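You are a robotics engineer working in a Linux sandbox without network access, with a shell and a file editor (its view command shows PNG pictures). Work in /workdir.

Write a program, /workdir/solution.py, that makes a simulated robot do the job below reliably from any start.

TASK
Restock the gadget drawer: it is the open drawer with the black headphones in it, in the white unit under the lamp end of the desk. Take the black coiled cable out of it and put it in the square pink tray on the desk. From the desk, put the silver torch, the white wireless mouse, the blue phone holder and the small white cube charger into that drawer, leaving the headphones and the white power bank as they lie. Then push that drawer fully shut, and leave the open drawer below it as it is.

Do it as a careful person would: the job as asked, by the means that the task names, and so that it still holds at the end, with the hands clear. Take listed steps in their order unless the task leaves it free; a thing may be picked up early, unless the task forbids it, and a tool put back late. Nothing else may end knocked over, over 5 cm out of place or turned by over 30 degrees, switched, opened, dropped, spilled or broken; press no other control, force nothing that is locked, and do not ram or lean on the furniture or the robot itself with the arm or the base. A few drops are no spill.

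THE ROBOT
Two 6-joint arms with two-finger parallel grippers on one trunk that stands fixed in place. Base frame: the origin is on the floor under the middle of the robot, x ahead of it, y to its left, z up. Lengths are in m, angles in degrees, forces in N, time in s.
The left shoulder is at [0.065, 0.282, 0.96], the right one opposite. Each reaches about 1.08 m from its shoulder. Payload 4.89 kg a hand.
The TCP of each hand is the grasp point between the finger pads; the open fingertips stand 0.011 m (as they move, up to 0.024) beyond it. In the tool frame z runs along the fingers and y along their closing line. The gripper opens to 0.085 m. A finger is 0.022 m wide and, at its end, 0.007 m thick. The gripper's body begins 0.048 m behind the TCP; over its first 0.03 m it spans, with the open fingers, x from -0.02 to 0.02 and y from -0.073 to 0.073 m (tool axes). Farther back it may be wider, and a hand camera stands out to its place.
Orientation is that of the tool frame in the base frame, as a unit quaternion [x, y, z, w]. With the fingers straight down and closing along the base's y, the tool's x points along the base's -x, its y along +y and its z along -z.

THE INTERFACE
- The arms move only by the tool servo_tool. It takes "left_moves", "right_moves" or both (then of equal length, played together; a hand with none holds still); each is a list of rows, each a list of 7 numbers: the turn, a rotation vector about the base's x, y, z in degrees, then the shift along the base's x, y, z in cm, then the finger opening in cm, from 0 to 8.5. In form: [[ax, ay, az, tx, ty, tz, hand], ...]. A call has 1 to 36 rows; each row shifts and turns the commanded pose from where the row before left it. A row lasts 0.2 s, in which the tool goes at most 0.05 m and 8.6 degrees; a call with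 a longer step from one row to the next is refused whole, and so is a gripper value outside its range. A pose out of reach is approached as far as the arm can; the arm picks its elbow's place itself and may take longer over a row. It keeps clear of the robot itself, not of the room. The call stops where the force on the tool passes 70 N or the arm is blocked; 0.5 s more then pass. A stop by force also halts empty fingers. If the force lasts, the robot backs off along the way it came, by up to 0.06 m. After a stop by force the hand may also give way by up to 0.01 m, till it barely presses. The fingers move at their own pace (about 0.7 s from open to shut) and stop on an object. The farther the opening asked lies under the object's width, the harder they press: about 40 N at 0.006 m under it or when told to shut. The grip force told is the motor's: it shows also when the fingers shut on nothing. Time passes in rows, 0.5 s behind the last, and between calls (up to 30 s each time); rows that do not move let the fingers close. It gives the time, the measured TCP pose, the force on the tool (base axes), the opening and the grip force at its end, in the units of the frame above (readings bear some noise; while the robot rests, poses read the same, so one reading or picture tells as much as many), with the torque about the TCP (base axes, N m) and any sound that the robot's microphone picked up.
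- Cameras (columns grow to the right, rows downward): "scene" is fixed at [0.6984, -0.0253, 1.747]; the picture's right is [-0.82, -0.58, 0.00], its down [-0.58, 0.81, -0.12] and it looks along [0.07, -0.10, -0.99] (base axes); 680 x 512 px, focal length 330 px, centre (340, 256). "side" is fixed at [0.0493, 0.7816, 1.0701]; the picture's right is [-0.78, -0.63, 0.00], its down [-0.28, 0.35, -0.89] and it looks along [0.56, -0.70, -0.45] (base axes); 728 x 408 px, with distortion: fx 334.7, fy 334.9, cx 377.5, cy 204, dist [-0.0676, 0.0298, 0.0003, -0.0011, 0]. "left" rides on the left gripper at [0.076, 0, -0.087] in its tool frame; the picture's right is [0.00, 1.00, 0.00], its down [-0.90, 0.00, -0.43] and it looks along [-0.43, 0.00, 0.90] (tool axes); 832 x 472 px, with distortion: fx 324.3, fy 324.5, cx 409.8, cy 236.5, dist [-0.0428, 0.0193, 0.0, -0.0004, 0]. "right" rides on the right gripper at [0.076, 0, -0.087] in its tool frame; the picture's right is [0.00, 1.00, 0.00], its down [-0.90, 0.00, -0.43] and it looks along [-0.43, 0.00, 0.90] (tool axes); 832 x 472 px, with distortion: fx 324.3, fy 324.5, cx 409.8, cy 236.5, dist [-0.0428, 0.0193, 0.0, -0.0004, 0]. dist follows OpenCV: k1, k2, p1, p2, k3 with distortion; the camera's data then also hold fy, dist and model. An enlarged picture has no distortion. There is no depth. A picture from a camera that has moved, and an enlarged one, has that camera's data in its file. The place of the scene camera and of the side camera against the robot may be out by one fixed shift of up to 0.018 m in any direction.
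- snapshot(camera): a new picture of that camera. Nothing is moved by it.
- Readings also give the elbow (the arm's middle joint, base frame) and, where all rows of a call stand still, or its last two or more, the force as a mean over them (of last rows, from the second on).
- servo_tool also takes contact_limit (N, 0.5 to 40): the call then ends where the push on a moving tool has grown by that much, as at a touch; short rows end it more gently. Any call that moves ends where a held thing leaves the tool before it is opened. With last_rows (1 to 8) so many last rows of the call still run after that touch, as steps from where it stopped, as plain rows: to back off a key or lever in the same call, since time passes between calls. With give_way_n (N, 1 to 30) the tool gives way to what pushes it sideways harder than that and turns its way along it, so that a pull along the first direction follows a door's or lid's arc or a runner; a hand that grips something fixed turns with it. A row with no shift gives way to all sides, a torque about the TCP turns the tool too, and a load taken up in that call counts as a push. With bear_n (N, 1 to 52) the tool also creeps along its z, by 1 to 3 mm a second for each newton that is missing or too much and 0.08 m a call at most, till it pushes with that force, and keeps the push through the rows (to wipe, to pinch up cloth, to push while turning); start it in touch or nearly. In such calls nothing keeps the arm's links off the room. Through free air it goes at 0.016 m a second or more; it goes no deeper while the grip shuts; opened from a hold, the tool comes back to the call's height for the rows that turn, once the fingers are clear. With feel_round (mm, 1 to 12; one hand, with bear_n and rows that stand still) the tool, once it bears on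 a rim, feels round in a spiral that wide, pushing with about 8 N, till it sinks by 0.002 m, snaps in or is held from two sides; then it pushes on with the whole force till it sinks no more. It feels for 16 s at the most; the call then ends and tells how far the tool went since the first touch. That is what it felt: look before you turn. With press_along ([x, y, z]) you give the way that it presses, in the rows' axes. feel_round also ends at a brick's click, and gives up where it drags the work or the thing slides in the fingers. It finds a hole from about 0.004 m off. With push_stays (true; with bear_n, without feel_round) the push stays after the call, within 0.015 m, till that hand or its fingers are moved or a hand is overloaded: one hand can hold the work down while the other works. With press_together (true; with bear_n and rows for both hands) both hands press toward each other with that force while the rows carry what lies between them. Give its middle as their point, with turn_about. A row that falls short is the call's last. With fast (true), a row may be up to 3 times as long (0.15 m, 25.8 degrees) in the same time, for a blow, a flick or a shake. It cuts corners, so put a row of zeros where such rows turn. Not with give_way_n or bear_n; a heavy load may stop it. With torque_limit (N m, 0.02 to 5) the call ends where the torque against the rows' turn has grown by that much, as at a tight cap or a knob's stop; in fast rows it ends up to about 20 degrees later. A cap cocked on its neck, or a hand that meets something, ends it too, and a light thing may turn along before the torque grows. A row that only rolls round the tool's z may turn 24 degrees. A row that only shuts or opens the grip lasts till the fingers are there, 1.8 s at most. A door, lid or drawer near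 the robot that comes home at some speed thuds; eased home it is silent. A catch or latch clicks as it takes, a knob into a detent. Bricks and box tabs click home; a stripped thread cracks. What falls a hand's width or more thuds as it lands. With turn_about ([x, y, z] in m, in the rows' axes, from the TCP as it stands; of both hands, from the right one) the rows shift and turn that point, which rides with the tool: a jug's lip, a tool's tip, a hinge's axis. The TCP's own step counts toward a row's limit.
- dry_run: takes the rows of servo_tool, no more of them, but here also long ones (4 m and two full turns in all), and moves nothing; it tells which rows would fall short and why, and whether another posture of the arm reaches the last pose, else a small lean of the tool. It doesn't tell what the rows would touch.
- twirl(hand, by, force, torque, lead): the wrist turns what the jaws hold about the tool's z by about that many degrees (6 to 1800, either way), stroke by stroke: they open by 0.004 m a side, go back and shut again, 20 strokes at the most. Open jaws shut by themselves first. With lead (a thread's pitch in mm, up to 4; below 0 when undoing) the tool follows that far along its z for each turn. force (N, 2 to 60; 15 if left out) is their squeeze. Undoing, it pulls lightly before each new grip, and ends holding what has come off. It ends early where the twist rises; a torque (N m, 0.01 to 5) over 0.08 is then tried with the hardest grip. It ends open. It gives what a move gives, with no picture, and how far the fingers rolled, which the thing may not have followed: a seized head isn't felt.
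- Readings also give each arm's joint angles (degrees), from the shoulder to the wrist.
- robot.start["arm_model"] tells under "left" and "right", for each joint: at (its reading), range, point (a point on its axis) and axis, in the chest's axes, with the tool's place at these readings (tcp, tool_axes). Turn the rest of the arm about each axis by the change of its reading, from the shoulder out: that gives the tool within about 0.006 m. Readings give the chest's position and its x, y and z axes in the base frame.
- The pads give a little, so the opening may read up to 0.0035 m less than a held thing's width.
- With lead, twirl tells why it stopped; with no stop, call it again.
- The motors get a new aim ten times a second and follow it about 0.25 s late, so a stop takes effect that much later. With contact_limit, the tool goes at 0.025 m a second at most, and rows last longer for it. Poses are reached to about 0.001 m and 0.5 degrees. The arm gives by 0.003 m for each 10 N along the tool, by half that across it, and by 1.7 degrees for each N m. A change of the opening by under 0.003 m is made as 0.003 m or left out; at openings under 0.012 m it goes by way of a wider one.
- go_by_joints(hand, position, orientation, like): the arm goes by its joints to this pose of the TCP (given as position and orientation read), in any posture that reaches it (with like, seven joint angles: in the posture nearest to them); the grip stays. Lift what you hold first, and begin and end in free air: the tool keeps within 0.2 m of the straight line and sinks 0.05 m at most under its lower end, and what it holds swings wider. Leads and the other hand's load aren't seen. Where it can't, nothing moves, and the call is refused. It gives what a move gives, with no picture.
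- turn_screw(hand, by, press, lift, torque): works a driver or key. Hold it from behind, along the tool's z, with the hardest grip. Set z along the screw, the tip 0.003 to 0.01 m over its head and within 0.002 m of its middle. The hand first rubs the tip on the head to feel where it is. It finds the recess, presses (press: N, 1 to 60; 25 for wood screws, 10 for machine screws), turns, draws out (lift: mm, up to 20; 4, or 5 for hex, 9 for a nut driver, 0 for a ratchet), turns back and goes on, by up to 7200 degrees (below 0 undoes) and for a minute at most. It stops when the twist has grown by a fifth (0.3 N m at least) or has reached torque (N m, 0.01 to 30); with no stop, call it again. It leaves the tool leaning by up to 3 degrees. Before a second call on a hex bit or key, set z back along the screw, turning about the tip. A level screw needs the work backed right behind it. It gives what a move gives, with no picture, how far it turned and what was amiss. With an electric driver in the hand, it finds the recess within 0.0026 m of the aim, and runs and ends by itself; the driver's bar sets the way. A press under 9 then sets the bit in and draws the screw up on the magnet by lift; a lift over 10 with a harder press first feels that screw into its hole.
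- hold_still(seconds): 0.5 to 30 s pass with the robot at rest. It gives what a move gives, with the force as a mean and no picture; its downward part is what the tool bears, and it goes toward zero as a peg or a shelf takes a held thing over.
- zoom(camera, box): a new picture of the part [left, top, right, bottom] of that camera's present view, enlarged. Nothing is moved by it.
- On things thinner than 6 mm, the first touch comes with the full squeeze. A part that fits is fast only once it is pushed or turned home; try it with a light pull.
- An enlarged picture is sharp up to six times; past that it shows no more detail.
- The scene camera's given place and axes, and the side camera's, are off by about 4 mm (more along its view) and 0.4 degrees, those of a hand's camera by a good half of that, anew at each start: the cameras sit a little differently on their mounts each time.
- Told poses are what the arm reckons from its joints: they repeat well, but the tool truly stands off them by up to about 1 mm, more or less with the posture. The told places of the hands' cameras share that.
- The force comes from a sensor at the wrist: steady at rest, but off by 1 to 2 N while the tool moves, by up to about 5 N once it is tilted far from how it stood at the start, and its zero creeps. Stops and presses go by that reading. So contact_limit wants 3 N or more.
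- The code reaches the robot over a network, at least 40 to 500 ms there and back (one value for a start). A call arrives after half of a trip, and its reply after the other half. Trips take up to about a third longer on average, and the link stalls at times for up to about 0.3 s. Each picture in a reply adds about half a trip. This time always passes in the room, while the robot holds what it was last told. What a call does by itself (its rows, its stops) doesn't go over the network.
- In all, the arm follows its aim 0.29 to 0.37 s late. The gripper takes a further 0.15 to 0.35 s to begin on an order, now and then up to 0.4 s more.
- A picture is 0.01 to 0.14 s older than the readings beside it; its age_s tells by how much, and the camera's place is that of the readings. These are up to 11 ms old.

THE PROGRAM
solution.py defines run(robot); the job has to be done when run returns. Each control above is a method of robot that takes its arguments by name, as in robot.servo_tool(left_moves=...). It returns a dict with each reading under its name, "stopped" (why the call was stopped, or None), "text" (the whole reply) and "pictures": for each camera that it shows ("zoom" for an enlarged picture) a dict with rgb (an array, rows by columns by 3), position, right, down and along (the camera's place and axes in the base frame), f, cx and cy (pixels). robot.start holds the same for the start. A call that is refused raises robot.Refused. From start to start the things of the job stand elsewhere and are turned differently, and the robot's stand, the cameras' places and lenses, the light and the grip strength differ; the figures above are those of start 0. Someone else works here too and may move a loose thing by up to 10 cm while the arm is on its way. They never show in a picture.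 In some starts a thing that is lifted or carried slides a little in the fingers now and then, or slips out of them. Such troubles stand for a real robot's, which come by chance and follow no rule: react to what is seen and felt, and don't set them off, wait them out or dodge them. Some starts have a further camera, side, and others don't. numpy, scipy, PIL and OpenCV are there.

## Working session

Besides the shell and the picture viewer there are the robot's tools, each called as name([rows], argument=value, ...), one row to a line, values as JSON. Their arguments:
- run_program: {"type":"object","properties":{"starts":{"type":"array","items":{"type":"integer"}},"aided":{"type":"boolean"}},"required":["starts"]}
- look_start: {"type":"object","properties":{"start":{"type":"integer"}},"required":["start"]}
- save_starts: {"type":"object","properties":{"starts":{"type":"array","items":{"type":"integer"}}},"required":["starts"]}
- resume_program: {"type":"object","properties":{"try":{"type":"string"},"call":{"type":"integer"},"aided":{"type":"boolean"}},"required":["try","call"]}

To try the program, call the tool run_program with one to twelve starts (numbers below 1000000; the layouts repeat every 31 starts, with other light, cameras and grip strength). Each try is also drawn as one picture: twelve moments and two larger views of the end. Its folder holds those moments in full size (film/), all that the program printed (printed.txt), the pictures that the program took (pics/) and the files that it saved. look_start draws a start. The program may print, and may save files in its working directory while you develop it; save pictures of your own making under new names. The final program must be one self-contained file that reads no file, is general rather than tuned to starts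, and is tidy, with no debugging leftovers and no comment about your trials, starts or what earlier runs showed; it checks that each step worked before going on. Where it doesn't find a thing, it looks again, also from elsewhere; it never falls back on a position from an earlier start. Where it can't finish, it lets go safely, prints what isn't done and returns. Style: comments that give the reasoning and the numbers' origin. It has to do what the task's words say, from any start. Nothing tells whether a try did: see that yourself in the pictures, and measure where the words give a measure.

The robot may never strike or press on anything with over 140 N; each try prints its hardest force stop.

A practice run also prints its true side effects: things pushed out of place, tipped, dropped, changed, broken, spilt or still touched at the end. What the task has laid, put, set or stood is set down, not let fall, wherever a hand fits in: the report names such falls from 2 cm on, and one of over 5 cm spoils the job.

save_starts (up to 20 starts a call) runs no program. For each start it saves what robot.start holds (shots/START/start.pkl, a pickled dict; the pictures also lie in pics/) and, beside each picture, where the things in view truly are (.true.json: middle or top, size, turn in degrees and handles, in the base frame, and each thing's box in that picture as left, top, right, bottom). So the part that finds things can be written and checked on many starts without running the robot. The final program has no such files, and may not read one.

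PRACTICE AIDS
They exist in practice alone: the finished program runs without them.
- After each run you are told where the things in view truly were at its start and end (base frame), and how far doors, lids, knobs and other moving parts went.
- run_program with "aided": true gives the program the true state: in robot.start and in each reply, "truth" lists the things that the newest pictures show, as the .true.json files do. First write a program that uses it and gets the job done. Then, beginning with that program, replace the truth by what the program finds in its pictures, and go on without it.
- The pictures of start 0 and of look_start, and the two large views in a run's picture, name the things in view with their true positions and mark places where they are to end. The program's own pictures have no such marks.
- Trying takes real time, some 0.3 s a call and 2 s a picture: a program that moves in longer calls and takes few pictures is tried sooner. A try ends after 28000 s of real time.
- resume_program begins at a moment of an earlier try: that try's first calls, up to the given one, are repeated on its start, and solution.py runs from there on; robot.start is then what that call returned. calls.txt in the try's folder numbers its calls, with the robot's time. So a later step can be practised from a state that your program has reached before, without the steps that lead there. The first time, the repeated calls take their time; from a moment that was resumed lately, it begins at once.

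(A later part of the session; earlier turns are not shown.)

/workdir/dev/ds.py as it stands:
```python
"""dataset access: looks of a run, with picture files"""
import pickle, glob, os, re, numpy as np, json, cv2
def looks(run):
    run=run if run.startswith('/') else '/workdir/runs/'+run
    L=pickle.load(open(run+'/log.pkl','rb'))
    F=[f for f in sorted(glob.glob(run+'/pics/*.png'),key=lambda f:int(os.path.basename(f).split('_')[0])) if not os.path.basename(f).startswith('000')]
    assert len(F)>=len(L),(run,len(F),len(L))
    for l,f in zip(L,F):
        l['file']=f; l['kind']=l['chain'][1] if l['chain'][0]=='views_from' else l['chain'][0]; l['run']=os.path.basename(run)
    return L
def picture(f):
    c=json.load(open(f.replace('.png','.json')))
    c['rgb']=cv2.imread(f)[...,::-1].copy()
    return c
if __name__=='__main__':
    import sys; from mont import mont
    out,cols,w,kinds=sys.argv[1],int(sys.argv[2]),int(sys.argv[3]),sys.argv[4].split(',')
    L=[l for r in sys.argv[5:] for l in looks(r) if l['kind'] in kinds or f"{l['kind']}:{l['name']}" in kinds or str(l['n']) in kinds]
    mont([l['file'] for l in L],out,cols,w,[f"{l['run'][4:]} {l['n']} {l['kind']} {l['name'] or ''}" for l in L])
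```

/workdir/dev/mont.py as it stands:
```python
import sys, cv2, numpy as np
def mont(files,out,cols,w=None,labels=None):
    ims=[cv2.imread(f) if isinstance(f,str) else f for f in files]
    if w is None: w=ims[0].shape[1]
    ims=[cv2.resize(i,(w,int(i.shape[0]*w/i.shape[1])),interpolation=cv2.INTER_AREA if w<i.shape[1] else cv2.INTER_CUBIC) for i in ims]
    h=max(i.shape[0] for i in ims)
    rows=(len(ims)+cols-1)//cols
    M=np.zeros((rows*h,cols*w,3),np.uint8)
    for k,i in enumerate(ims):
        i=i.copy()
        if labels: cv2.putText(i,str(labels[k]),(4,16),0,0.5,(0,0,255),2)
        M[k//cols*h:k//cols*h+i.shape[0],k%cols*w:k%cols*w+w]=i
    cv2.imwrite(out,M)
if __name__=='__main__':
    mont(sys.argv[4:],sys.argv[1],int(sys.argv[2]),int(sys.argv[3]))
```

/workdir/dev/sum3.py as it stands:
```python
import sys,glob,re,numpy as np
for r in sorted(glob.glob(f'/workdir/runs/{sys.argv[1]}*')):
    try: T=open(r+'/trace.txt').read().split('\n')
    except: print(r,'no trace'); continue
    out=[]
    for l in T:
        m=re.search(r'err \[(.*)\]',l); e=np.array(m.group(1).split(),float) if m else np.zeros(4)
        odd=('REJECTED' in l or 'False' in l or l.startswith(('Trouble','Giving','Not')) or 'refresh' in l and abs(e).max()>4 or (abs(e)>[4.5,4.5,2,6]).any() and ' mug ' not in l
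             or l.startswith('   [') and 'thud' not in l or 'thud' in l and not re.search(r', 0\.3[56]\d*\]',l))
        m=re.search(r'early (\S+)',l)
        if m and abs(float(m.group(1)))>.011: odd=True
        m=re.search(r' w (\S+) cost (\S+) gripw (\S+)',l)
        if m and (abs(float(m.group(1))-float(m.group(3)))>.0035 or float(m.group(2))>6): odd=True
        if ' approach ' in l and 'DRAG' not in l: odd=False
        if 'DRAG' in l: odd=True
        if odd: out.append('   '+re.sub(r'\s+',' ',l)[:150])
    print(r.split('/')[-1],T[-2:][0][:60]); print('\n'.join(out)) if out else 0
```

run_program(starts=[128,129,130,131,132,133,134,135,136,137,138,139], aided=true)

```text
start 128: the program ran to its end; ended at 398 s after 182 calls; force stops 0; side effects: none; picture: runs/031_start128/film.png
truly, at the start (base frame, m): coiled cable middle [0.521, 0.337, 0.294], turned -91.0 degrees; pink tray top [0.875, -0.07, 0.737], turned -90.0 degrees; torch middle [0.899, -0.464, 0.756], turned 129.0 degrees; inside of the left unit middle drawer top [0.625, 0.25, 0.287], turned -90.0 degrees; white wireless mouse middle [0.793, -0.297, 0.751], turned 75.0 degrees; blue phone holder middle [0.811, 0.105, 0.745], turned -123.0 degrees; small white charger middle [0.947, 0.064, 0.747], turned -171.0 degrees; left unit middle drawer middle [0.608, 0.25, 0.331], slid to 0.41 (shut 0.0, open 0.42); wireless mouse scroll wheel middle [0.8, -0.271, 0.756], turned to 0.0 degrees (shut 0.0, open 360.0); pink tray middle [0.875, -0.07, 0.749], turned -90.0 degrees; sticky notes middle [0.84, 0.33, 0.739], turned -82.0 degrees; marker pen middle [0.87, 0.19, 0.743], turned -20.0 degrees
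truly, at the end (base frame, m): coiled cable middle [0.878, -0.07, 0.745], turned 148.0 degrees; pink tray top [0.875, -0.07, 0.737], turned -90.0 degrees; torch middle [0.881, 0.315, 0.309], turned 0.0 degrees; white wireless mouse middle [0.993, 0.251, 0.304], turned 0.0 degrees; blue phone holder middle [0.878, 0.251, 0.298], turned 90.0 degrees; small white charger middle [0.993, 0.178, 0.3], turned -179.0 degrees; left unit middle drawer middle [1.018, 0.25, 0.331], slid to 0.0 (shut 0.0, open 0.42)
truly, parts that move: left unit middle drawer slides from 0 (shut) to 420 (open) mm: 410 at the start, -0 to 410 on the way, 0 at the end; wireless mouse scroll wheel turns from 0 (shut) to 360 (open) degrees: 0 at the start, 0 to 0 on the way, -0 at the end; tester key slides from 0 (shut) to 2 (open) mm: -0 at the start, -0 to -0 on the way, -0 at the end; battery charger switch slides from 0 (shut) to 12 (open) mm: 0 at the start, 0 to 0 on the way, 0 at the end; left unit second drawer slides from 0 (shut) to 420 (open) mm: 401.3 at the start, 401.3 to 401.3 on the way, 401.3 at the end; lavalier microphone box lid turns from 0 (shut) to 170 (open) degrees: -0 at the start, -0 to -0 on the way, -0 at the end; waste bin bail turns from 0 (shut) to 120 (open) degrees: -0 at the start, -0 to -0 on the way, -0 at the end; left unit top drawer slides from 0 (shut) to 420 (open) mm: 0 at the start, 0 to 0 on the way, 0 at the end
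The drawer is restocked and shut.

start 129: the program ran to its end; ended at 539 s after 289 calls; force stops 0; side effects: none; picture: runs/031_start129/film.png
truly, at the start (base frame, m): coiled cable middle [0.418, 0.279, 0.294], turned 5.0 degrees; pink tray top [0.825, -0.12, 0.737], turned -90.0 degrees; torch middle [0.824, -0.438, 0.756], turned -38.0 degrees; inside of the left unit middle drawer top [0.575, 0.2, 0.287], turned -90.0 degrees; white wireless mouse middle [0.765, -0.25, 0.751], turned -90.0 degrees; blue phone holder middle [0.742, -0.004, 0.745], turned -151.0 degrees; small white charger middle [0.868, 0.003, 0.747], turned 166.0 degrees; left unit middle drawer middle [0.558, 0.2, 0.331], slid to 0.41 (shut 0.0, open 0.42); lid middle [0.94, 0.31, 0.944], turned -90.0 degrees; sticky notes middle [0.79, 0.28, 0.739], turned -82.0 degrees; water bottle middle [0.94, 0.31, 0.84], turned -90.0 degrees; wireless mouse scroll wheel middle [0.765, -0.277, 0.756], turned to 0.0 degrees (shut 0.0, open 360.0); pink tray middle [0.825, -0.12, 0.749], turned -90.0 degrees; marker pen middle [0.82, 0.14, 0.743], turned -20.0 degrees; mug middle [1.0, 0.2, 0.781], turned 50.0 degrees
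truly, at the end (base frame, m): coiled cable middle [0.831, -0.137, 0.745], turned -161.0 degrees; pink tray top [0.825, -0.121, 0.737], turned -90.0 degrees; torch middle [0.834, 0.266, 0.309], turned 0.0 degrees; white wireless mouse middle [0.947, 0.187, 0.304], turned -91.0 degrees; blue phone holder middle [0.833, 0.204, 0.298], turned -180.0 degrees; small white charger middle [0.962, 0.085, 0.3], turned -180.0 degrees; left unit middle drawer middle [0.968, 0.2, 0.331], slid to -0.0 (shut 0.0, open 0.42)
truly, parts that move: left unit middle drawer slides from 0 (shut) to 420 (open) mm: 410 at the start, -0 to 410 on the way, -0 at the end; wireless mouse scroll wheel turns from 0 (shut) to 360 (open) degrees: 0 at the start, 0 to 0 on the way, -0 at the end; tester key slides from 0 (shut) to 2 (open) mm: -0 at the start, -0 to -0 on the way, -0 at the end; battery charger switch slides from 0 (shut) to 12 (open) mm: 0 at the start, 0 to 0 on the way, 0 at the end; left unit second drawer slides from 0 (shut) to 420 (open) mm: 401.3 at the start, 401.3 to 401.3 on the way, 401.3 at the end; waste bin bail turns from 0 (shut) to 120 (open) degrees: -0 at the start, -0 to -0 on the way, -0 at the end; left unit top drawer slides from 0 (shut) to 420 (open) mm: 0 at the start, 0 to 0 on the way, 0 at the end; left unit fourth drawer slides from 0 (shut) to 420 (open) mm: 0 at the start, 0 to 0 on the way, 0 at the end
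Trouble: the silver torch is not where it was
Trouble: the white wireless mouse is not where it was
Trouble: the white wireless mouse is not where it was
Trouble: the white wireless mouse is not where it was
The drawer is restocked and shut.

start 130: the program ran to its end; ended at 380 s after 181 calls; force stops 0; side effects: none; picture: runs/031_start130/film.png
truly, at the start (base frame, m): coiled cable middle [0.467, 0.357, 0.294], turned 42.0 degrees; pink tray top [0.825, -0.02, 0.737], turned -90.0 degrees; torch middle [0.934, -0.193, 0.756], turned -96.0 degrees; inside of the left unit middle drawer top [0.575, 0.3, 0.287], turned -90.0 degrees; white wireless mouse middle [0.765, -0.15, 0.751], turned -90.0 degrees; blue phone holder middle [0.78, 0.141, 0.745], turned 4.0 degrees; small white charger middle [0.956, 0.095, 0.747], turned -2.0 degrees; left unit middle drawer middle [0.558, 0.3, 0.331], slid to 0.41 (shut 0.0, open 0.42); lid middle [0.94, 0.41, 0.944], turned -90.0 degrees; sticky notes middle [0.79, 0.38, 0.739], turned -82.0 degrees; wireless mouse scroll wheel middle [0.765, -0.177, 0.756], turned to 0.0 degrees (shut 0.0, open 360.0); water bottle middle [0.94, 0.41, 0.84], turned -90.0 degrees; marker pen middle [0.82, 0.24, 0.743], turned -20.0 degrees; pink tray middle [0.825, -0.02, 0.749], turned -90.0 degrees; mug middle [1.0, 0.3, 0.781], turned 50.0 degrees
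truly, at the end (base frame, m): coiled cable middle [0.828, -0.018, 0.745], turned -145.0 degrees; pink tray top [0.825, -0.02, 0.737], turned -90.0 degrees; torch middle [0.854, 0.366, 0.309], turned 179.0 degrees; white wireless mouse middle [0.959, 0.3, 0.304], turned 0.0 degrees; blue phone holder middle [0.84, 0.307, 0.298], turned -88.0 degrees; small white charger middle [0.949, 0.229, 0.3], turned 0.0 degrees; left unit middle drawer middle [0.968, 0.3, 0.331], slid to 0.0 (shut 0.0, open 0.42)
truly, parts that move: left unit middle drawer slides from 0 (shut) to 420 (open) mm: 410 at the start, -0 to 410 on the way, 0 at the end; wireless mouse scroll wheel turns from 0 (shut) to 360 (open) degrees: 0 at the start, 0 to 0 on the way, 0 at the end; tester key slides from 0 (shut) to 2 (open) mm: -0 at the start, -0 to -0 on the way, -0 at the end; battery charger switch slides from 0 (shut) to 12 (open) mm: 0 at the start, 0 to 0 on the way, 0 at the end; left unit second drawer slides from 0 (shut) to 420 (open) mm: 401.3 at the start, 401.3 to 401.3 on the way, 401.3 at the end; waste bin bail turns from 0 (shut) to 120 (open) degrees: -0 at the start, -0 to -0 on the way, -0 at the end; left unit top drawer slides from 0 (shut) to 420 (open) mm: 0 at the start, 0 to 0 on the way, 0 at the end; left unit fourth drawer slides from 0 (shut) to 420 (open) mm: 0 at the start, 0 to 0 on the way, 0 at the end
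The drawer is restocked and shut.

start 131: the program ran to its end; ended at 367 s after 162 calls; force stops 0; side effects: none; picture: runs/031_start131/film.png
truly, at the start (base frame, m): coiled cable middle [0.462, 0.308, 0.294], turned -99.0 degrees; pink tray top [0.875, -0.07, 0.737], turned -90.0 degrees; torch middle [0.878, -0.368, 0.756], turned 140.0 degrees; inside of the left unit middle drawer top [0.625, 0.25, 0.287], turned -90.0 degrees; white wireless mouse middle [0.815, -0.2, 0.751], turned -90.0 degrees; blue phone holder middle [0.863, 0.093, 0.745], turned 109.0 degrees; small white charger middle [0.757, -0.024, 0.747], turned -23.0 degrees; left unit middle drawer middle [0.608, 0.25, 0.331], slid to 0.41 (shut 0.0, open 0.42); sticky notes middle [0.84, 0.33, 0.739], turned -82.0 degrees; marker pen middle [0.87, 0.19, 0.743], turned -20.0 degrees; wireless mouse scroll wheel middle [0.815, -0.227, 0.756], turned to 0.0 degrees (shut 0.0, open 360.0); lid middle [0.99, 0.36, 0.944], turned -90.0 degrees
truly, at the end (base frame, m): coiled cable middle [0.879, -0.063, 0.745], turned 154.0 degrees; pink tray top [0.875, -0.07, 0.737], turned -90.0 degrees; torch middle [0.884, 0.317, 0.309], turned 0.0 degrees; white wireless mouse middle [1.0, 0.249, 0.304], turned -3.0 degrees; blue phone holder middle [0.879, 0.256, 0.298], turned 0.0 degrees; small white charger middle [0.992, 0.178, 0.3], turned 0.0 degrees; left unit middle drawer middle [1.018, 0.25, 0.331], slid to 0.0 (shut 0.0, open 0.42)
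truly, parts that move: left unit middle drawer slides from 0 (shut) to 420 (open) mm: 410 at the start, -0 to 410 on the way, 0 at the end; wireless mouse scroll wheel turns from 0 (shut) to 360 (open) degrees: 0 at the start, 0 to 0 on the way, 0 at the end; tester key slides from 0 (shut) to 2 (open) mm: -0 at the start, -0 to -0 on the way, -0 at the end; battery charger switch slides from 0 (shut) to 12 (open) mm: 0 at the start, 0 to 0 on the way, 0 at the end; left unit second drawer slides from 0 (shut) to 420 (open) mm: 401.3 at the start, 401.3 to 401.3 on the way, 401.3 at the end; waste bin bail turns from 0 (shut) to 120 (open) degrees: -0 at the start, -0 to -0 on the way, -0 at the end; left unit top drawer slides from 0 (shut) to 420 (open) mm: 0 at the start, 0 to 0 on the way, 0 at the end; left unit fourth drawer slides from 0 (shut) to 420 (open) mm: 0 at the start, 0 to 0 on the way, 0 at the end
The drawer is restocked and shut.

start 132: the program ran to its end; ended at 380 s after 183 calls; force stops 0; side effects: none; picture: runs/031_start132/film.png
truly, at the start (base frame, m): coiled cable middle [0.435, 0.343, 0.294], turned -29.0 degrees; pink tray top [0.825, -0.07, 0.737], turned -90.0 degrees; torch middle [0.757, -0.493, 0.756], turned 151.0 degrees; inside of the left unit middle drawer top [0.575, 0.25, 0.287], turned -90.0 degrees; white wireless mouse middle [0.881, -0.32, 0.751], turned 144.0 degrees; blue phone holder middle [0.788, 0.054, 0.745], turned 87.0 degrees; small white charger middle [0.858, 0.12, 0.747], turned 89.0 degrees; left unit middle drawer middle [0.558, 0.25, 0.331], slid to 0.41 (shut 0.0, open 0.42); wireless mouse scroll wheel middle [0.859, -0.304, 0.756], turned to 0.0 degrees (shut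 0.0, open 360.0); sticky notes middle [0.79, 0.33, 0.739], turned -82.0 degrees; pink tray middle [0.825, -0.07, 0.749], turned -90.0 degrees; lid middle [0.94, 0.36, 0.944], turned -90.0 degrees; marker pen middle [0.82, 0.19, 0.743], turned -20.0 degrees; water bottle middle [0.94, 0.36, 0.84], turned -90.0 degrees
truly, at the end (base frame, m): coiled cable middle [0.829, -0.088, 0.745], turned -159.0 degrees; pink tray top [0.825, -0.07, 0.737], turned -90.0 degrees; torch middle [0.858, 0.313, 0.309], turned -180.0 degrees; white wireless mouse middle [0.948, 0.243, 0.304], turned 0.0 degrees; blue phone holder middle [0.828, 0.247, 0.298], turned -90.0 degrees; small white charger middle [0.95, 0.14, 0.3], turned -90.0 degrees; left unit middle drawer middle [0.968, 0.25, 0.331], slid to -0.0 (shut 0.0, open 0.42)
truly, parts that move: left unit middle drawer slides from 0 (shut) to 420 (open) mm: 410 at the start, -0 to 410 on the way, -0 at the end; wireless mouse scroll wheel turns from 0 (shut) to 360 (open) degrees: 0 at the start, 0 to 0 on the way, 0 at the end; tester key slides from 0 (shut) to 2 (open) mm: -0 at the start, -0 to -0 on the way, -0 at the end; battery charger switch slides from 0 (shut) to 12 (open) mm: 0 at the start, 0 to 0 on the way, 0 at the end; left unit second drawer slides from 0 (shut) to 420 (open) mm: 401.3 at the start, 401.3 to 401.3 on the way, 401.3 at the end; waste bin bail turns from 0 (shut) to 120 (open) degrees: -0 at the start, -0 to -0 on the way, -0 at the end; left unit top drawer slides from 0 (shut) to 420 (open) mm: 0 at the start, 0 to 0 on the way, 0 at the end; left unit fourth drawer slides from 0 (shut) to 420 (open) mm: 0 at the start, 0 to 0 on the way, 0 at the end
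The drawer is restocked and shut.

start 133: the program ran to its end; ended at 521 s after 215 calls; force stops 0; side effects: none; picture: runs/031_start133/film.png
truly, at the start (base frame, m): coiled cable middle [0.491, 0.274, 0.294], turned -108.0 degrees; pink tray top [0.875, -0.12, 0.737], turned -90.0 degrees; torch middle [0.857, -0.478, 0.756], turned -118.0 degrees; inside of the left unit middle drawer top [0.625, 0.2, 0.287], turned -90.0 degrees; white wireless mouse middle [0.899, -0.316, 0.751], turned 34.0 degrees; blue phone holder middle [0.877, 0.06, 0.745], turned -178.0 degrees; small white charger middle [0.995, -0.148, 0.747], turned -105.0 degrees; left unit middle drawer middle [0.608, 0.2, 0.331], slid to 0.41 (shut 0.0, open 0.42); pink tray middle [0.875, -0.12, 0.749], turned -90.0 degrees; sticky notes middle [0.84, 0.28, 0.739], turned -82.0 degrees; lid middle [0.99, 0.31, 0.944], turned -90.0 degrees; wireless mouse scroll wheel middle [0.921, -0.301, 0.756], turned to 0.0 degrees (shut 0.0, open 360.0); marker pen middle [0.87, 0.14, 0.743], turned -20.0 degrees; water bottle middle [0.99, 0.31, 0.84], turned -90.0 degrees
truly, at the end (base frame, m): coiled cable middle [0.881, -0.122, 0.745], turned 151.0 degrees; pink tray top [0.875, -0.12, 0.737], turned -90.0 degrees; torch middle [0.887, 0.269, 0.304], turned -2.0 degrees; white wireless mouse middle [1.004, 0.2, 0.304], turned 0.0 degrees; blue phone holder middle [0.885, 0.206, 0.298], turned 90.0 degrees; small white charger middle [1.004, 0.091, 0.3], turned -91.0 degrees; left unit middle drawer middle [1.018, 0.2, 0.331], slid to 0.0 (shut 0.0, open 0.42)
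truly, parts that move: left unit middle drawer slides from 0 (shut) to 420 (open) mm: 410 at the start, -0 to 410 on the way, 0 at the end; wireless mouse scroll wheel turns from 0 (shut) to 360 (open) degrees: 0 at the start, 0 to 0 on the way, 0 at the end; tester key slides from 0 (shut) to 2 (open) mm: -0 at the start, -0 to -0 on the way, -0 at the end; battery charger switch slides from 0 (shut) to 12 (open) mm: 0 at the start, 0 to 0 on the way, 0 at the end; left unit second drawer slides from 0 (shut) to 420 (open) mm: 401.3 at the start, 401.3 to 401.3 on the way, 401.3 at the end; waste bin bail turns from 0 (shut) to 120 (open) degrees: -0 at the start, -0 to -0 on the way, -0 at the end; left unit top drawer slides from 0 (shut) to 420 (open) mm: 0 at the start, 0 to 0 on the way, 0 at the end; left unit fourth drawer slides from 0 (shut) to 420 (open) mm: 0 at the start, 0 to 0 on the way, 0 at the end
The drawer is restocked and shut.

start 134: the program ran to its end; ended at 455 s after 202 calls; force stops 0; side effects: none; picture: runs/031_start134/film.png
truly, at the start (base frame, m): coiled cable middle [0.497, 0.336, 0.294], turned -113.0 degrees; pink tray top [0.875, -0.02, 0.737], turned -90.0 degrees; torch middle [0.875, -0.376, 0.756], turned 152.0 degrees; inside of the left unit middle drawer top [0.625, 0.3, 0.287], turned -90.0 degrees; white wireless mouse middle [0.782, -0.257, 0.751], turned 171.0 degrees; blue phone holder middle [0.889, 0.157, 0.745], turned -12.0 degrees; small white charger middle [0.764, -0.017, 0.747], turned -127.0 degrees; left unit middle drawer middle [0.608, 0.3, 0.331], slid to 0.41 (shut 0.0, open 0.42); wireless mouse scroll wheel middle [0.755, -0.253, 0.756], turned to 0.0 degrees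 (shut 0.0, open 360.0); sticky notes middle [0.84, 0.38, 0.739], turned -82.0 degrees; lid middle [0.99, 0.41, 0.944], turned -90.0 degrees; marker pen middle [0.87, 0.24, 0.743], turned -20.0 degrees; pink tray middle [0.875, -0.02, 0.749], turned -90.0 degrees; water bottle middle [0.99, 0.41, 0.84], turned -90.0 degrees
truly, at the end (base frame, m): coiled cable middle [0.866, -0.018, 0.745], turned 29.0 degrees; pink tray top [0.875, -0.02, 0.737], turned -90.0 degrees; torch middle [0.892, 0.366, 0.309], turned 179.0 degrees; white wireless mouse middle [0.999, 0.294, 0.304], turned 89.0 degrees; blue phone holder middle [0.884, 0.307, 0.298], turned -180.0 degrees; small white charger middle [1.011, 0.186, 0.3], turned 180.0 degrees; left unit middle drawer middle [1.018, 0.3, 0.331], slid to -0.0 (shut 0.0, open 0.42)
truly, parts that move: left unit middle drawer slides from 0 (shut) to 420 (open) mm: 410 at the start, -0 to 410 on the way, -0 at the end; wireless mouse scroll wheel turns from 0 (shut) to 360 (open) degrees: 0 at the start, 0 to 0 on the way, -0 at the end; tester key slides from 0 (shut) to 2 (open) mm: -0 at the start, -0 to -0 on the way, -0 at the end; battery charger switch slides from 0 (shut) to 12 (open) mm: 0 at the start, 0 to 0 on the way, 0 at the end; left unit second drawer slides from 0 (shut) to 420 (open) mm: 401.3 at the start, 401.3 to 401.3 on the way, 401.3 at the end; lavalier microphone box lid turns from 0 (shut) to 170 (open) degrees: -0 at the start, -0 to -0 on the way, -0 at the end; waste bin bail turns from 0 (shut) to 120 (open) degrees: -0 at the start, -0 to -0 on the way, -0 at the end; left unit top drawer slides from 0 (shut) to 420 (open) mm: 0 at the start, 0 to 0 on the way, 0 at the end
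The drawer is restocked and shut.

start 135: the program ran to its end; ended at 376 s after 183 calls; force stops 0; side effects: none; picture: runs/031_start135/film.png
truly, at the start (base frame, m): coiled cable middle [0.423, 0.296, 0.294], turned -134.0 degrees; pink tray top [0.875, -0.07, 0.737], turned -90.0 degrees; torch middle [0.852, -0.404, 0.756], turned -64.0 degrees; inside of the left unit middle drawer top [0.625, 0.25, 0.287], turned -90.0 degrees; white wireless mouse middle [0.907, -0.248, 0.751], turned 160.0 degrees; blue phone holder middle [0.778, 0.097, 0.745], turned -159.0 degrees; small white charger middle [0.859, 0.112, 0.747], turned 48.0 degrees; left unit middle drawer middle [0.608, 0.25, 0.331], slid to 0.41 (shut 0.0, open 0.42); sticky notes middle [0.84, 0.33, 0.739], turned -82.0 degrees; marker pen middle [0.87, 0.19, 0.743], turned -20.0 degrees; lid middle [0.99, 0.36, 0.944], turned -90.0 degrees; water bottle middle [0.99, 0.36, 0.84], turned -90.0 degrees; wireless mouse scroll wheel middle [0.882, -0.239, 0.756], turned to 0.0 degrees (shut 0.0, open 360.0); pink tray middle [0.875, -0.07, 0.749], turned -90.0 degrees
truly, at the end (base frame, m): coiled cable middle [0.866, -0.069, 0.745], turned -30.0 degrees; pink tray top [0.875, -0.07, 0.737], turned -90.0 degrees; torch middle [0.888, 0.316, 0.309], turned 0.0 degrees; white wireless mouse middle [1.006, 0.249, 0.304], turned 1.0 degrees; blue phone holder middle [0.884, 0.253, 0.298], turned 90.0 degrees; small white charger middle [1.005, 0.141, 0.3], turned -90.0 degrees; left unit middle drawer middle [1.018, 0.25, 0.331], slid to -0.0 (shut 0.0, open 0.42)
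truly, parts that move: left unit middle drawer slides from 0 (shut) to 420 (open) mm: 410 at the start, -0 to 410 on the way, -0 at the end; wireless mouse scroll wheel turns from 0 (shut) to 360 (open) degrees: 0 at the start, 0 to 0 on the way, -0 at the end; tester key slides from 0 (shut) to 2 (open) mm: -0 at the start, -0 to -0 on the way, -0 at the end; battery charger switch slides from 0 (shut) to 12 (open) mm: 0 at the start, 0 to 0 on the way, 0 at the end; left unit second drawer slides from 0 (shut) to 420 (open) mm: 401.3 at the start, 401.3 to 401.3 on the way, 401.3 at the end; waste bin bail turns from 0 (shut) to 120 (open) degrees: -0 at the start, -0 to -0 on the way, -0 at the end; left unit top drawer slides from 0 (shut) to 420 (open) mm: 0 at the start, 0 to 0 on the way, 0 at the end; left unit fourth drawer slides from 0 (shut) to 420 (open) mm: 0 at the start, 0 to 0 on the way, 0 at the end
The drawer is restocked and shut.

start 136: the program ran to its end; ended at 492 s after 216 calls; force stops 0; side effects: none; picture: runs/031_start136/film.png
truly, at the start (base frame, m): coiled cable middle [0.374, 0.239, 0.294], turned -139.0 degrees; pink tray top [0.825, -0.12, 0.737], turned -90.0 degrees; torch middle [0.756, -0.565, 0.756], turned -129.0 degrees; inside of the left unit middle drawer top [0.575, 0.2, 0.287], turned -90.0 degrees; white wireless mouse middle [0.778, -0.378, 0.751], turned 21.0 degrees; blue phone holder middle [0.79, 0.049, 0.745], turned 109.0 degrees; small white charger middle [0.929, 0.056, 0.747], turned 163.0 degrees; left unit middle drawer middle [0.558, 0.2, 0.331], slid to 0.41 (shut 0.0, open 0.42); wireless mouse scroll wheel middle [0.803, -0.369, 0.756], turned to 0.0 degrees (shut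 0.0, open 360.0); pink tray middle [0.825, -0.12, 0.749], turned -90.0 degrees; sticky notes middle [0.79, 0.28, 0.739], turned -82.0 degrees; marker pen middle [0.82, 0.14, 0.743], turned -20.0 degrees; lid middle [0.94, 0.31, 0.944], turned -90.0 degrees
truly, at the end (base frame, m): coiled cable middle [0.821, -0.117, 0.745], turned -37.0 degrees; pink tray top [0.825, -0.12, 0.737], turned -90.0 degrees; torch middle [0.849, 0.26, 0.309], turned 0.0 degrees; white wireless mouse middle [0.952, 0.193, 0.304], turned 180.0 degrees; blue phone holder middle [0.831, 0.199, 0.298], turned -1.0 degrees; small white charger middle [0.952, 0.092, 0.3], turned -90.0 degrees; left unit middle drawer middle [0.968, 0.2, 0.331], slid to 0.0 (shut 0.0, open 0.42)
truly, parts that move: left unit middle drawer slides from 0 (shut) to 420 (open) mm: 410 at the start, -0 to 410 on the way, 0 at the end; wireless mouse scroll wheel turns from 0 (shut) to 360 (open) degrees: 0 at the start, 0 to 0 on the way, -0 at the end; tester key slides from 0 (shut) to 2 (open) mm: -0 at the start, -0 to -0 on the way, -0 at the end; battery charger switch slides from 0 (shut) to 12 (open) mm: 0 at the start, 0 to 0 on the way, 0 at the end; left unit second drawer slides from 0 (shut) to 420 (open) mm: 401.3 at the start, 401.3 to 401.3 on the way, 401.3 at the end; lavalier microphone box lid turns from 0 (shut) to 170 (open) degrees: -0 at the start, -0 to -0 on the way, -0 at the end; waste bin bail turns from 0 (shut) to 120 (open) degrees: -0 at the start, -0 to -0 on the way, -0 at the end; left unit top drawer slides from 0 (shut) to 420 (open) mm: 0 at the start, 0 to 0 on the way, 0 at the end
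The drawer is restocked and shut.

start 137: the program ran to its end; ended at 404 s after 191 calls; force stops 0; side effects: none; picture: runs/031_start137/film.png
truly, at the start (base frame, m): coiled cable middle [0.462, 0.387, 0.294], turned -91.0 degrees; pink tray top [0.925, -0.02, 0.737], turned -90.0 degrees; torch middle [0.927, -0.426, 0.756], turned 93.0 degrees; inside of the left unit middle drawer top [0.675, 0.3, 0.287], turned -90.0 degrees; white wireless mouse middle [0.894, -0.256, 0.751], turned 36.0 degrees; blue phone holder middle [0.927, 0.116, 0.745], turned 47.0 degrees; small white charger middle [0.989, 0.316, 0.747], turned -75.0 degrees; left unit middle drawer middle [0.658, 0.3, 0.331], slid to 0.41 (shut 0.0, open 0.42); sticky notes middle [0.89, 0.38, 0.739], turned -82.0 degrees; wireless mouse scroll wheel middle [0.916, -0.24, 0.756], turned to 0.0 degrees (shut 0.0, open 360.0)
truly, at the end (base frame, m): coiled cable middle [0.917, -0.015, 0.745], turned 29.0 degrees; pink tray top [0.925, -0.02, 0.737], turned -90.0 degrees; torch middle [0.942, 0.365, 0.309], turned -1.0 degrees; white wireless mouse middle [1.058, 0.298, 0.304], turned 0.0 degrees; blue phone holder middle [0.939, 0.304, 0.298], turned 90.0 degrees; small white charger middle [1.065, 0.185, 0.3], turned -180.0 degrees; left unit middle drawer middle [1.068, 0.3, 0.331], slid to 0.0 (shut 0.0, open 0.42)
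truly, parts that move: left unit middle drawer slides from 0 (shut) to 420 (open) mm: 410 at the start, -0 to 410 on the way, 0 at the end; wireless mouse scroll wheel turns from 0 (shut) to 360 (open) degrees: 0 at the start, 0 to 0 on the way, -0 at the end; tester key slides from 0 (shut) to 2 (open) mm: -0 at the start, -0 to -0 on the way, -0 at the end; battery charger switch slides from 0 (shut) to 12 (open) mm: 0 at the start, 0 to 0 on the way, 0 at the end; left unit second drawer slides from 0 (shut) to 420 (open) mm: 401.3 at the start, 401.3 to 401.3 on the way, 401.3 at the end; waste bin bail turns from 0 (shut) to 120 (open) degrees: -0 at the start, -0 to -0 on the way, -0 at the end; left unit top drawer slides from 0 (shut) to 420 (open) mm: 0 at the start, 0 to 0 on the way, 0 at the end; left unit fourth drawer slides from 0 (shut) to 420 (open) mm: 0 at the start, 0 to 0 on the way, 0 at the end
The drawer is restocked and shut.

start 138: the program ran to its end; ended at 372 s after 161 calls; force stops 0; side effects: none; picture: runs/031_start138/film.png
truly, at the start (base frame, m): coiled cable middle [0.463, 0.367, 0.294], turned 32.0 degrees; pink tray top [0.825, -0.02, 0.737], turned -90.0 degrees; torch middle [0.837, -0.464, 0.756], turned -33.0 degrees; inside of the left unit middle drawer top [0.575, 0.3, 0.287], turned -90.0 degrees; white wireless mouse middle [0.782, -0.188, 0.751], turned 67.0 degrees; blue phone holder middle [0.819, 0.157, 0.745], turned -41.0 degrees; small white charger middle [0.712, 0.262, 0.747], turned -126.0 degrees; left unit middle drawer middle [0.558, 0.3, 0.331], slid to 0.41 (shut 0.0, open 0.42); sticky notes middle [0.79, 0.38, 0.739], turned -82.0 degrees; wireless mouse scroll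 wheel middle [0.792, -0.163, 0.756], turned to 0.0 degrees (shut 0.0, open 360.0); pink tray middle [0.825, -0.02, 0.749], turned -90.0 degrees; marker pen middle [0.82, 0.24, 0.743], turned -20.0 degrees; lid middle [0.94, 0.41, 0.944], turned -90.0 degrees
truly, at the end (base frame, m): coiled cable middle [0.815, -0.011, 0.745], turned 5.0 degrees; pink tray top [0.825, -0.02, 0.737], turned -90.0 degrees; torch middle [0.838, 0.367, 0.309], turned -1.0 degrees; white wireless mouse middle [0.952, 0.298, 0.304], turned 178.0 degrees; blue phone holder middle [0.838, 0.306, 0.298], turned 90.0 degrees; small white charger middle [0.946, 0.228, 0.3], turned -180.0 degrees; left unit middle drawer middle [0.968, 0.3, 0.331], slid to 0.0 (shut 0.0, open 0.42)
truly, parts that move: left unit middle drawer slides from 0 (shut) to 420 (open) mm: 410 at the start, -0 to 410 on the way, 0 at the end; wireless mouse scroll wheel turns from 0 (shut) to 360 (open) degrees: 0 at the start, 0 to 0 on the way, -0 at the end; tester key slides from 0 (shut) to 2 (open) mm: -0 at the start, -0 to -0 on the way, -0 at the end; battery charger switch slides from 0 (shut) to 12 (open) mm: 0 at the start, 0 to 0 on the way, 0 at the end; left unit second drawer slides from 0 (shut) to 420 (open) mm: 401.3 at the start, 401.3 to 401.3 on the way, 401.3 at the end; waste bin bail turns from 0 (shut) to 120 (open) degrees: -0 at the start, -0 to -0 on the way, -0 at the end; left unit top drawer slides from 0 (shut) to 420 (open) mm: 0 at the start, 0 to 0 on the way, 0 at the end; left unit fourth drawer slides from 0 (shut) to 420 (open) mm: 0 at the start, 0 to 0 on the way, 0 at the end
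The drawer is restocked and shut.

start 139: the program ran to its end; ended at 403 s after 204 calls; force stops 0; side effects: none; picture: runs/031_start139/film.png
truly, at the start (base frame, m): coiled cable middle [0.424, 0.295, 0.294], turned -147.0 degrees; pink tray top [0.825, -0.12, 0.737], turned -90.0 degrees; torch middle [0.798, -0.293, 0.756], turned 35.0 degrees; inside of the left unit middle drawer top [0.575, 0.2, 0.287], turned -90.0 degrees; white wireless mouse middle [0.722, -0.454, 0.751], turned 80.0 degrees; blue phone holder middle [0.752, 0.023, 0.745], turned 20.0 degrees; small white charger middle [0.713, -0.067, 0.747], turned 106.0 degrees; left unit middle drawer middle [0.558, 0.2, 0.331], slid to 0.41 (shut 0.0, open 0.42); lid middle [0.94, 0.31, 0.944], turned -90.0 degrees; sticky notes middle [0.79, 0.28, 0.739], turned -82.0 degrees; water bottle middle [0.94, 0.31, 0.84], turned -90.0 degrees; marker pen middle [0.82, 0.14, 0.743], turned -20.0 degrees; mug middle [1.0, 0.2, 0.781], turned 50.0 degrees; pink tray middle [0.825, -0.12, 0.749], turned -90.0 degrees; wireless mouse scroll wheel middle [0.727, -0.428, 0.756], turned to 0.0 degrees (shut 0.0, open 360.0)
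truly, at the end (base frame, m): coiled cable middle [0.831, -0.105, 0.745], turned 160.0 degrees; pink tray top [0.825, -0.12, 0.737], turned -90.0 degrees; torch middle [0.854, 0.266, 0.309], turned 0.0 degrees; white wireless mouse middle [0.964, 0.2, 0.304], turned 0.0 degrees; blue phone holder middle [0.84, 0.207, 0.298], turned -89.0 degrees; small white charger middle [0.955, 0.093, 0.3], turned -90.0 degrees; left unit middle drawer middle [0.968, 0.2, 0.331], slid to -0.0 (shut 0.0, open 0.42)
truly, parts that move: left unit middle drawer slides from 0 (shut) to 420 (open) mm: 410 at the start, -0 to 410 on the way, -0 at the end; wireless mouse scroll wheel turns from 0 (shut) to 360 (open) degrees: 0 at the start, 0 to 0 on the way, -0 at the end; tester key slides from 0 (shut) to 2 (open) mm: -0 at the start, -0 to -0 on the way, -0 at the end; battery charger switch slides from 0 (shut) to 12 (open) mm: 0 at the start, 0 to 0 on the way, 0 at the end; left unit second drawer slides from 0 (shut) to 420 (open) mm: 401.3 at the start, 401.3 to 401.3 on the way, 401.3 at the end; lavalier microphone box lid turns from 0 (shut) to 170 (open) degrees: -0 at the start, -0 to -0 on the way, -0 at the end; waste bin bail turns from 0 (shut) to 120 (open) degrees: -0 at the start, -0 to -0 on the way, -0 at the end; left unit top drawer slides from 0 (shut) to 420 (open) mm: 0 at the start, 0 to 0 on the way, 0 at the end
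The drawer is restocked and shut.
```

```bash
cd /workdir; python3 dev/sum3.py 031; cut -c1-170 runs/031_start129/trace.txt | head -150; cat dev/vt.py
```

```text
031_start128 The drawer is restocked and shut.
031_start129 The drawer is restocked and shut.
    note update torch [ 0.766 0.071 0.734 119.352] 0.18 REJECTED err [-0.5 0.9 0. 0.4]
   Trouble: the silver torch is not where it was
    note update mouse [ 0.764 -0.25 0.734 270.814] 0.22 REJECTED err [-0.7 -0.1 0. 0.8]
   Trouble: the white wireless mouse is not where it was
    note update mouse [ 0.764 -0.251 0.734 270.781] 0.16 REJECTED err [-0.7 -0.6 0. 0.8]
   Trouble: the white wireless mouse is not where it was
    note update mouse [ 0.765 -0.251 0.734 269.751] 0.33 REJECTED err [-0.1 -0.6 0. -0.2]
   Trouble: the white wireless mouse is not where it was
   [196] t=343.2 still_there mouse False
031_start130 The drawer is restocked and shut.
   [39] t=68.9 still_there cable False
   [141] t=280.1 approach charger left stance [0.958 0.095 0.783] [-1. 14. 0.] open 0.012 w 0.012 cost 12.5 gripw 0.0125 DRAG [-0.025 0.025]
031_start131 The drawer is restocked and shut.
031_start132 The drawer is restocked and shut.
031_start133 The drawer is restocked and shut.
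    note survey charger [ 0.997 -0.15 0.734 252.802] 0.50 REJECTED err [ 2. -1.5 0. -2.2]
   [62] t=139.4 still_there torch False
    note update torch [ 0.81 -0.442 0.734 235.406] 0.64 ok err [-2.5 3. 17. 3.4]
    note update torch [ 0.808 -0.441 0.734 236.982] 0.57 ok err [-4. 4. 17. 5.]
    note confirm torch [ 0.789 0.033 0.734 78.35 ] 0.70 ok err [ 3.5 1. 17. 1.4]
    note update torch [ 0.788 0.033 0.734 78.371] 0.64 ok err [ 3.5 1. 17. 1.4]
    note confirm torch [0.47 0.266 0.287 0.99 ] 0.82 ok err [-0.5 -3. 17. 3. ]
031_start134 The drawer is restocked and shut.
    note survey tray [ 0.873 -0.019 0.734 0.289] 0.51 REJECTED err [-1.7 1.1 0. 0.3]
   [42] t=80.0 still_there cable False
    note update charger [ 0.755 -0.03 0.734 53.541] 0.54 ok err [ -8.7 -12.9 0. -179.5]
031_start135 The drawer is restocked and shut.
    note survey bottle [0.986 0.355 0.734 0. ] 0.89 ok err [-3.7 -4.6 0. 0. ]
031_start136 The drawer is restocked and shut.
   [39] t=75.1 still_there cable False
    note update charger [ 0.917 0.059 0.734 342.134] 0.58 ok err [-11.9 3.5 0. 179.1]
    note confirm charger [ 0.787 0.007 0.734 61.31 ] 0.55 ok err [ -7.7 -14.5 0. -178.7]
031_start137 The drawer is restocked and shut.
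    note survey bottle [1.039 0.404 0.734 1.432] 0.96 ok err [-0.9 -5.8 0. 0.4]
   [39] t=73.0 still_there cable False
031_start138 The drawer is restocked and shut.
031_start139 The drawer is restocked and shut.
[4] t=3.9 find_furniture True
      note survey tray [ 0.823 -0.121  0.734  0.289] 0.59 ok err [-2.2 -0.9  0.   0.3]
      note survey mug [  0.982   0.183   0.734 -10.146] 0.62 ok err [-18.  -16.7   0.   -0.1]
      note survey bottle [0.939 0.31  0.734 9.311] 0.92 ok err [-1.   0.1  0.   0.3]
      note survey holder [ 0.741 -0.005  0.734 28.083] 0.76 ok err [-0.7 -0.7  0.  -0.9]
      note survey mouse [  0.765  -0.251   0.734 270.232] 0.69 ok err [ 0.2 -1.1  0.   0.2]
      note survey torch [  0.824  -0.439   0.734 322.355] 0.55 ok err [-0.4 -0.9  0.   0.4]
      note survey charger [  0.867   0.003   0.734 167.283] 0.60 ok err [-1.2 -0.2  0.   1.3]
      note survey headphones [0.65  0.2   0.287 0.   ] 0.54 ok err [ 0.5 -0.1  0.   0. ]
      note survey power bank [0.419 0.12  0.287 2.945] 0.80 ok err [-1.2 -0.5  0.  -0.1]
      note survey cable [0.417 0.279 0.287 5.29 ] 0.67 ok err [-0.8  0.   0.   0.3]
      note update cable [0.418 0.28  0.287 5.29 ] 0.77 ok err [0.2 0.5 0.  0.3]
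[39] t=64.5 still_there cable True
[39] t=64.5 approach cable left stance [0.409 0.249 0.316] [  5. -21.  -0.] open 0.037 w 0.013 cost 1.0 gripw 0.0364
[42] t=70.5 take cable left stance [0.409 0.249 0.316] [  5. -21.  -0.] open 0.037 w 0.013 cost 1.0 gripw 0.0132
      release cable [  0.829  -0.135   0.738 198.289] early 0.0048
      note confirm cable [  0.831  -0.137   0.738 199.111] 0.47 ok err [0.4 0.2 0.  0.1]
      note update torch [  0.823  -0.439   0.734 322.611] 0.83 ok err [-1.  -0.9  0.   0.6]
[59] t=103.2 still_there torch True
[59] t=103.2 approach torch right stance [ 0.823 -0.439  0.76 ] [323.   0.   0.] open 0.054 w 0.03 cost 0.0 gripw 0.0544
[62] t=110.9 take torch right stance [ 0.823 -0.439  0.76 ] [-37.   0.   0.] open 0.054 w 0.03 cost 0.0 gripw 0.0296
      release torch [  0.766   0.07    0.734 120.229] early 0.0018
      note confirm torch [  0.767   0.071   0.734 120.559] 0.81 ok err [0.5 1.4 0.  1.6]
      note update torch [  0.766   0.071   0.734 119.352] 0.18 REJECTED err [-0.5  0.9  0.   0.4]
Trouble: the silver torch is not where it was
      note survey torch [  0.765   0.07    0.734 119.682] 0.68 ok err [-0.5 -0.1  0.   0.7]
      note update torch [  0.767   0.07    0.734 119.756] 0.85 ok err [ 0.5 -0.1  0.   0.8]
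[103] t=180.5 still_there torch True
[103] t=180.5 approach torch left stance [0.767 0.07  0.76 ] [120.   0.   0.] open 0.054 w 0.03 cost 0.4 gripw 0.054
[106] t=188.2 take torch left stance [0.766 0.07  0.76 ] [120.  -1.  -0.] open 0.054 w 0.03 cost 0.4 gripw 0.0296
      release torch [0.416 0.265 0.287 0.229] early 0.0
      note confirm torch [0.415 0.265 0.287 0.559] 0.99 ok err [-1.3 -1.   0.   0.6]
      note update mouse [  0.764  -0.25    0.734 270.814] 0.22 REJECTED err [-0.7 -0.1  0.   0.8]
Trouble: the white wireless mouse is not where it was
      note survey mouse [  0.765  -0.251   0.734 270.781] 0.69 ok err [-0.2 -1.1  0.   0.8]
      note update mouse [  0.764  -0.251   0.734 270.781] 0.16 REJECTED err [-0.7 -0.6  0.   0.8]
Trouble: the white wireless mouse is not where it was
      note survey mouse [  0.765  -0.251   0.734 270.232] 0.68 ok err [ 0.2 -1.1  0.   0.2]
      note update mouse [  0.765  -0.251   0.734 269.751] 0.33 REJECTED err [-0.1 -0.6  0.  -0.2]
Trouble: the white wireless mouse is not where it was
      note survey mouse [  0.765  -0.251   0.734 270.198] 0.68 ok err [ 0.2 -1.1  0.   0.2]
      note update mouse [  0.764  -0.25    0.734 270.3  ] 0.74 ok err [-0.6 -0.1  0.   0.3]
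[196] t=343.2 still_there mouse False
      note update mouse [  0.764  -0.25    0.734 270.232] 0.75 ok err [-0.6 -0.1  0.   0.2]
[202] t=348.3 still_there mouse True
[202] t=348.3 approach mouse left stance [ 0.764 -0.241  0.758] [270.  28.   0.] open 0.084 w 0.06 cost 1.3 gripw 0.0852
[205] t=355.3 take mouse left stance [ 0.764 -0.24   0.758] [-90.  28.   0.] open 0.084 w 0.06 cost 1.3 gripw 0.0608
      release mouse [  0.525   0.187   0.287 270.229] early -0.0001
      note confirm mouse [  0.524   0.188   0.287 270.229] 0.74 ok err [0.  1.  0.  0.2]
      note update holder [ 0.741 -0.005  0.734 28.794] 0.79 ok err [-0.7 -0.7  0.  -0.2]
[220] t=384.6 still_there holder True
[220] t=384.6 approach holder left stance [ 0.741 -0.005  0.756] [299.   0.   0.] open 0.083 w 0.059 cost 0.6 gripw 0.0852
[223] t=391.2 take holder left stance [ 0.741 -0.005  0.755] [-61.  -0.  -0.] open 0.083 w 0.059 cost 0.6 gripw 0.0592
      release holder [0.41  0.204 0.287 0.229] early -0.0002
      note confirm holder [0.41  0.204 0.287 0.229] 0.68 ok err [ 0.5 -0.   0.   0.2]
      note update charger [  0.868   0.003   0.734 166.202] 0.91 ok err [-0.2 -0.2  0.   0.2]
[240] t=426.0 still_there charger True
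[240] t=426.0 approach charger right stance [0.859 0.005 0.761] [346.   7.   0.] open 0.052 w 0.028 cost 0.1 gripw 0.0524
[243] t=432.6 take charger right stance [0.858 0.005 0.761] [-14.   7.   0.] open 0.052 w 0.028 cost 0.1 gripw 0.028
      release charger [  0.776  -0.      0.734 140.229] early 0.0028
      note confirm charger [  0.776  -0.001   0.734 140.229] 0.86 ok err [-0.2 -0.5  0.   0.2]
      note update charger [  0.776  -0.001   0.734 140.199] 0.78 ok err [-0.2 -0.5  0.   0.2]
[259] t=457.3 still_there charger True
[259] t=457.3 approach charger left stance [0.778 0.002 0.76 ] [410. -14.   0.] open 0.069 w 0.045 cost 2.8 gripw 0.0692
[262] t=463.9 take charger left stance [0.778 0.001 0.761] [ 50. -14.  -0.] open 0.069 w 0.045 cost 2.8 gripw 0.0448
      release charger [  0.537   0.085   0.287 180.229] early 0.0038
      note confirm charger [  0.537   0.086   0.287 179.148] 0.43 ok err [-0.5  0.5  0.  -0.9]
      note confirm cable [  0.829  -0.137   0.738 199.934] 0.62 ok err [-2.1 -0.3  0.   0.9]
   [285] t=529.0 left at [0.6755, 0.2, 0.3597] F [-0.8, 0.7, 0.5] w 0.0 | stopped in row 34 (left hand): the force on the tool changed by as much as was asked; the comma 
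[287] t=532.3 drawer_gap 0.0010000000000000182
[287] t=532.3 shut_drawer 
The drawer is restocked and shut.
import sys,time,glob,os; sys.path.insert(0,'/workdir/dev')
import numpy; numpy.set_printoptions(suppress=True,linewidth=200,precision=4)
for f in ('p1_core','p2a','p2b','p2c','p3_plan'): exec(open(f'/workdir/dev/{f}.py').read())
import ds
from mont import mont
import pickle
_C=pickle.load(open('/tmp/cams.pkl','rb')) if os.path.exists('/tmp/cams.pkl') else {}
def view(l):
    k=(l['run'],l['arm']); p=ds.picture(l['file']); c=Camera(p)
    if k not in _C:
        for m in [m for m in ds.looks(l['run']) if m['arm']==l['arm']][:3]: c.calibrate(ds.picture(m['file']))
        _C[k]=c.shift; pickle.dump(_C,open('/tmp/cams.pkl','wb'))
    c.shift=_C[k]
    return View(c,p,l['width'])
def u8(a): return (np.clip(a,0,1)*255).astype(np.uint8)
def tile(ims,cols,out):
    h=max(i.shape[0] for i in ims); w=max(i.shape[1] for i in ims)
    o=np.zeros((-(-len(ims)//cols)*h,cols*w,3),np.uint8)
    for k,i in enumerate(ims):
        if i.ndim==2: i=np.dstack([i]*3)
        o[k//cols*h:k//cols*h+i.shape[0],k%cols*w:k%cols*w+i.shape[1]]=i
    cv2.imwrite(out,o[...,::-1])
def edgepic(e):
    hsv=np.dstack([(np.angle(e)%(2*np.pi))/(2*np.pi)*179,np.full(e.shape,255),np.clip(abs(e),0,1)*255]).astype(np.uint8)
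    return cv2.cvtColor(hsv,cv2.COLOR_HSV2RGB)
exec(open('/workdir/dev/aid.py').read().split("class _Robot")[0].split("np.set_printoptions")[1].split('\n',1)[1])
RUNS=[os.path.basename(r) for r in sorted(glob.glob('/workdir/runs/0*')) if os.path.exists(r+'/log.pkl') and 9<=int(os.path.basename(r)[:3])<=int(os.environ.get("LAST",12))]
def size(name): return np.linalg.norm(THINGS[name].outline,axis=1).max()
def sheet_at(v,p,r=.17):
    z=DESK_Z if p[2]>.6 else DRAWER_Z; sh=Sheet(v,z,p[:2]-r,p[:2]+r)
    x,y=np.meshgrid(*(np.arange(a,b,.001) for a,b in zip(p[:2]-r,p[:2]+r))); sh.rgb=cv2.remap(v.rgb.astype(np.float32),v.project(np.stack([x,y,np.full_like(x,z)],-1)),None,cv2.INTER_LINEAR); return sh
def draw(sh,parts,pose,im=None,k=3,col=(255,0,0)):
    if im is None: im=cv2.resize(u8(sh.rgb*.75),None,fx=k,fy=k,interpolation=cv2.INTER_CUBIC)
    class Spy:
        altitude=sh.altitude; soft=False
        def read(s,name,places,soft=False):
            if name=='seen':
                for q in ((places+sh.nadir-sh.corner)/sh.pixel).ravel(): cv2.circle(im,(int((q.real+.5)*k),int((q.imag+.5)*k)),1,col,-1)
            return sh.read(name,places)
    p=np.array(pose,np.float32)[None]
    for part in parts: part.rate(Spy(),as_complex(p)[:,None]-sh.nadir,np.exp(1j*np.radians(p[:,3:])),p[:,2:3]-np.float32(sh.z))
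    return im
```

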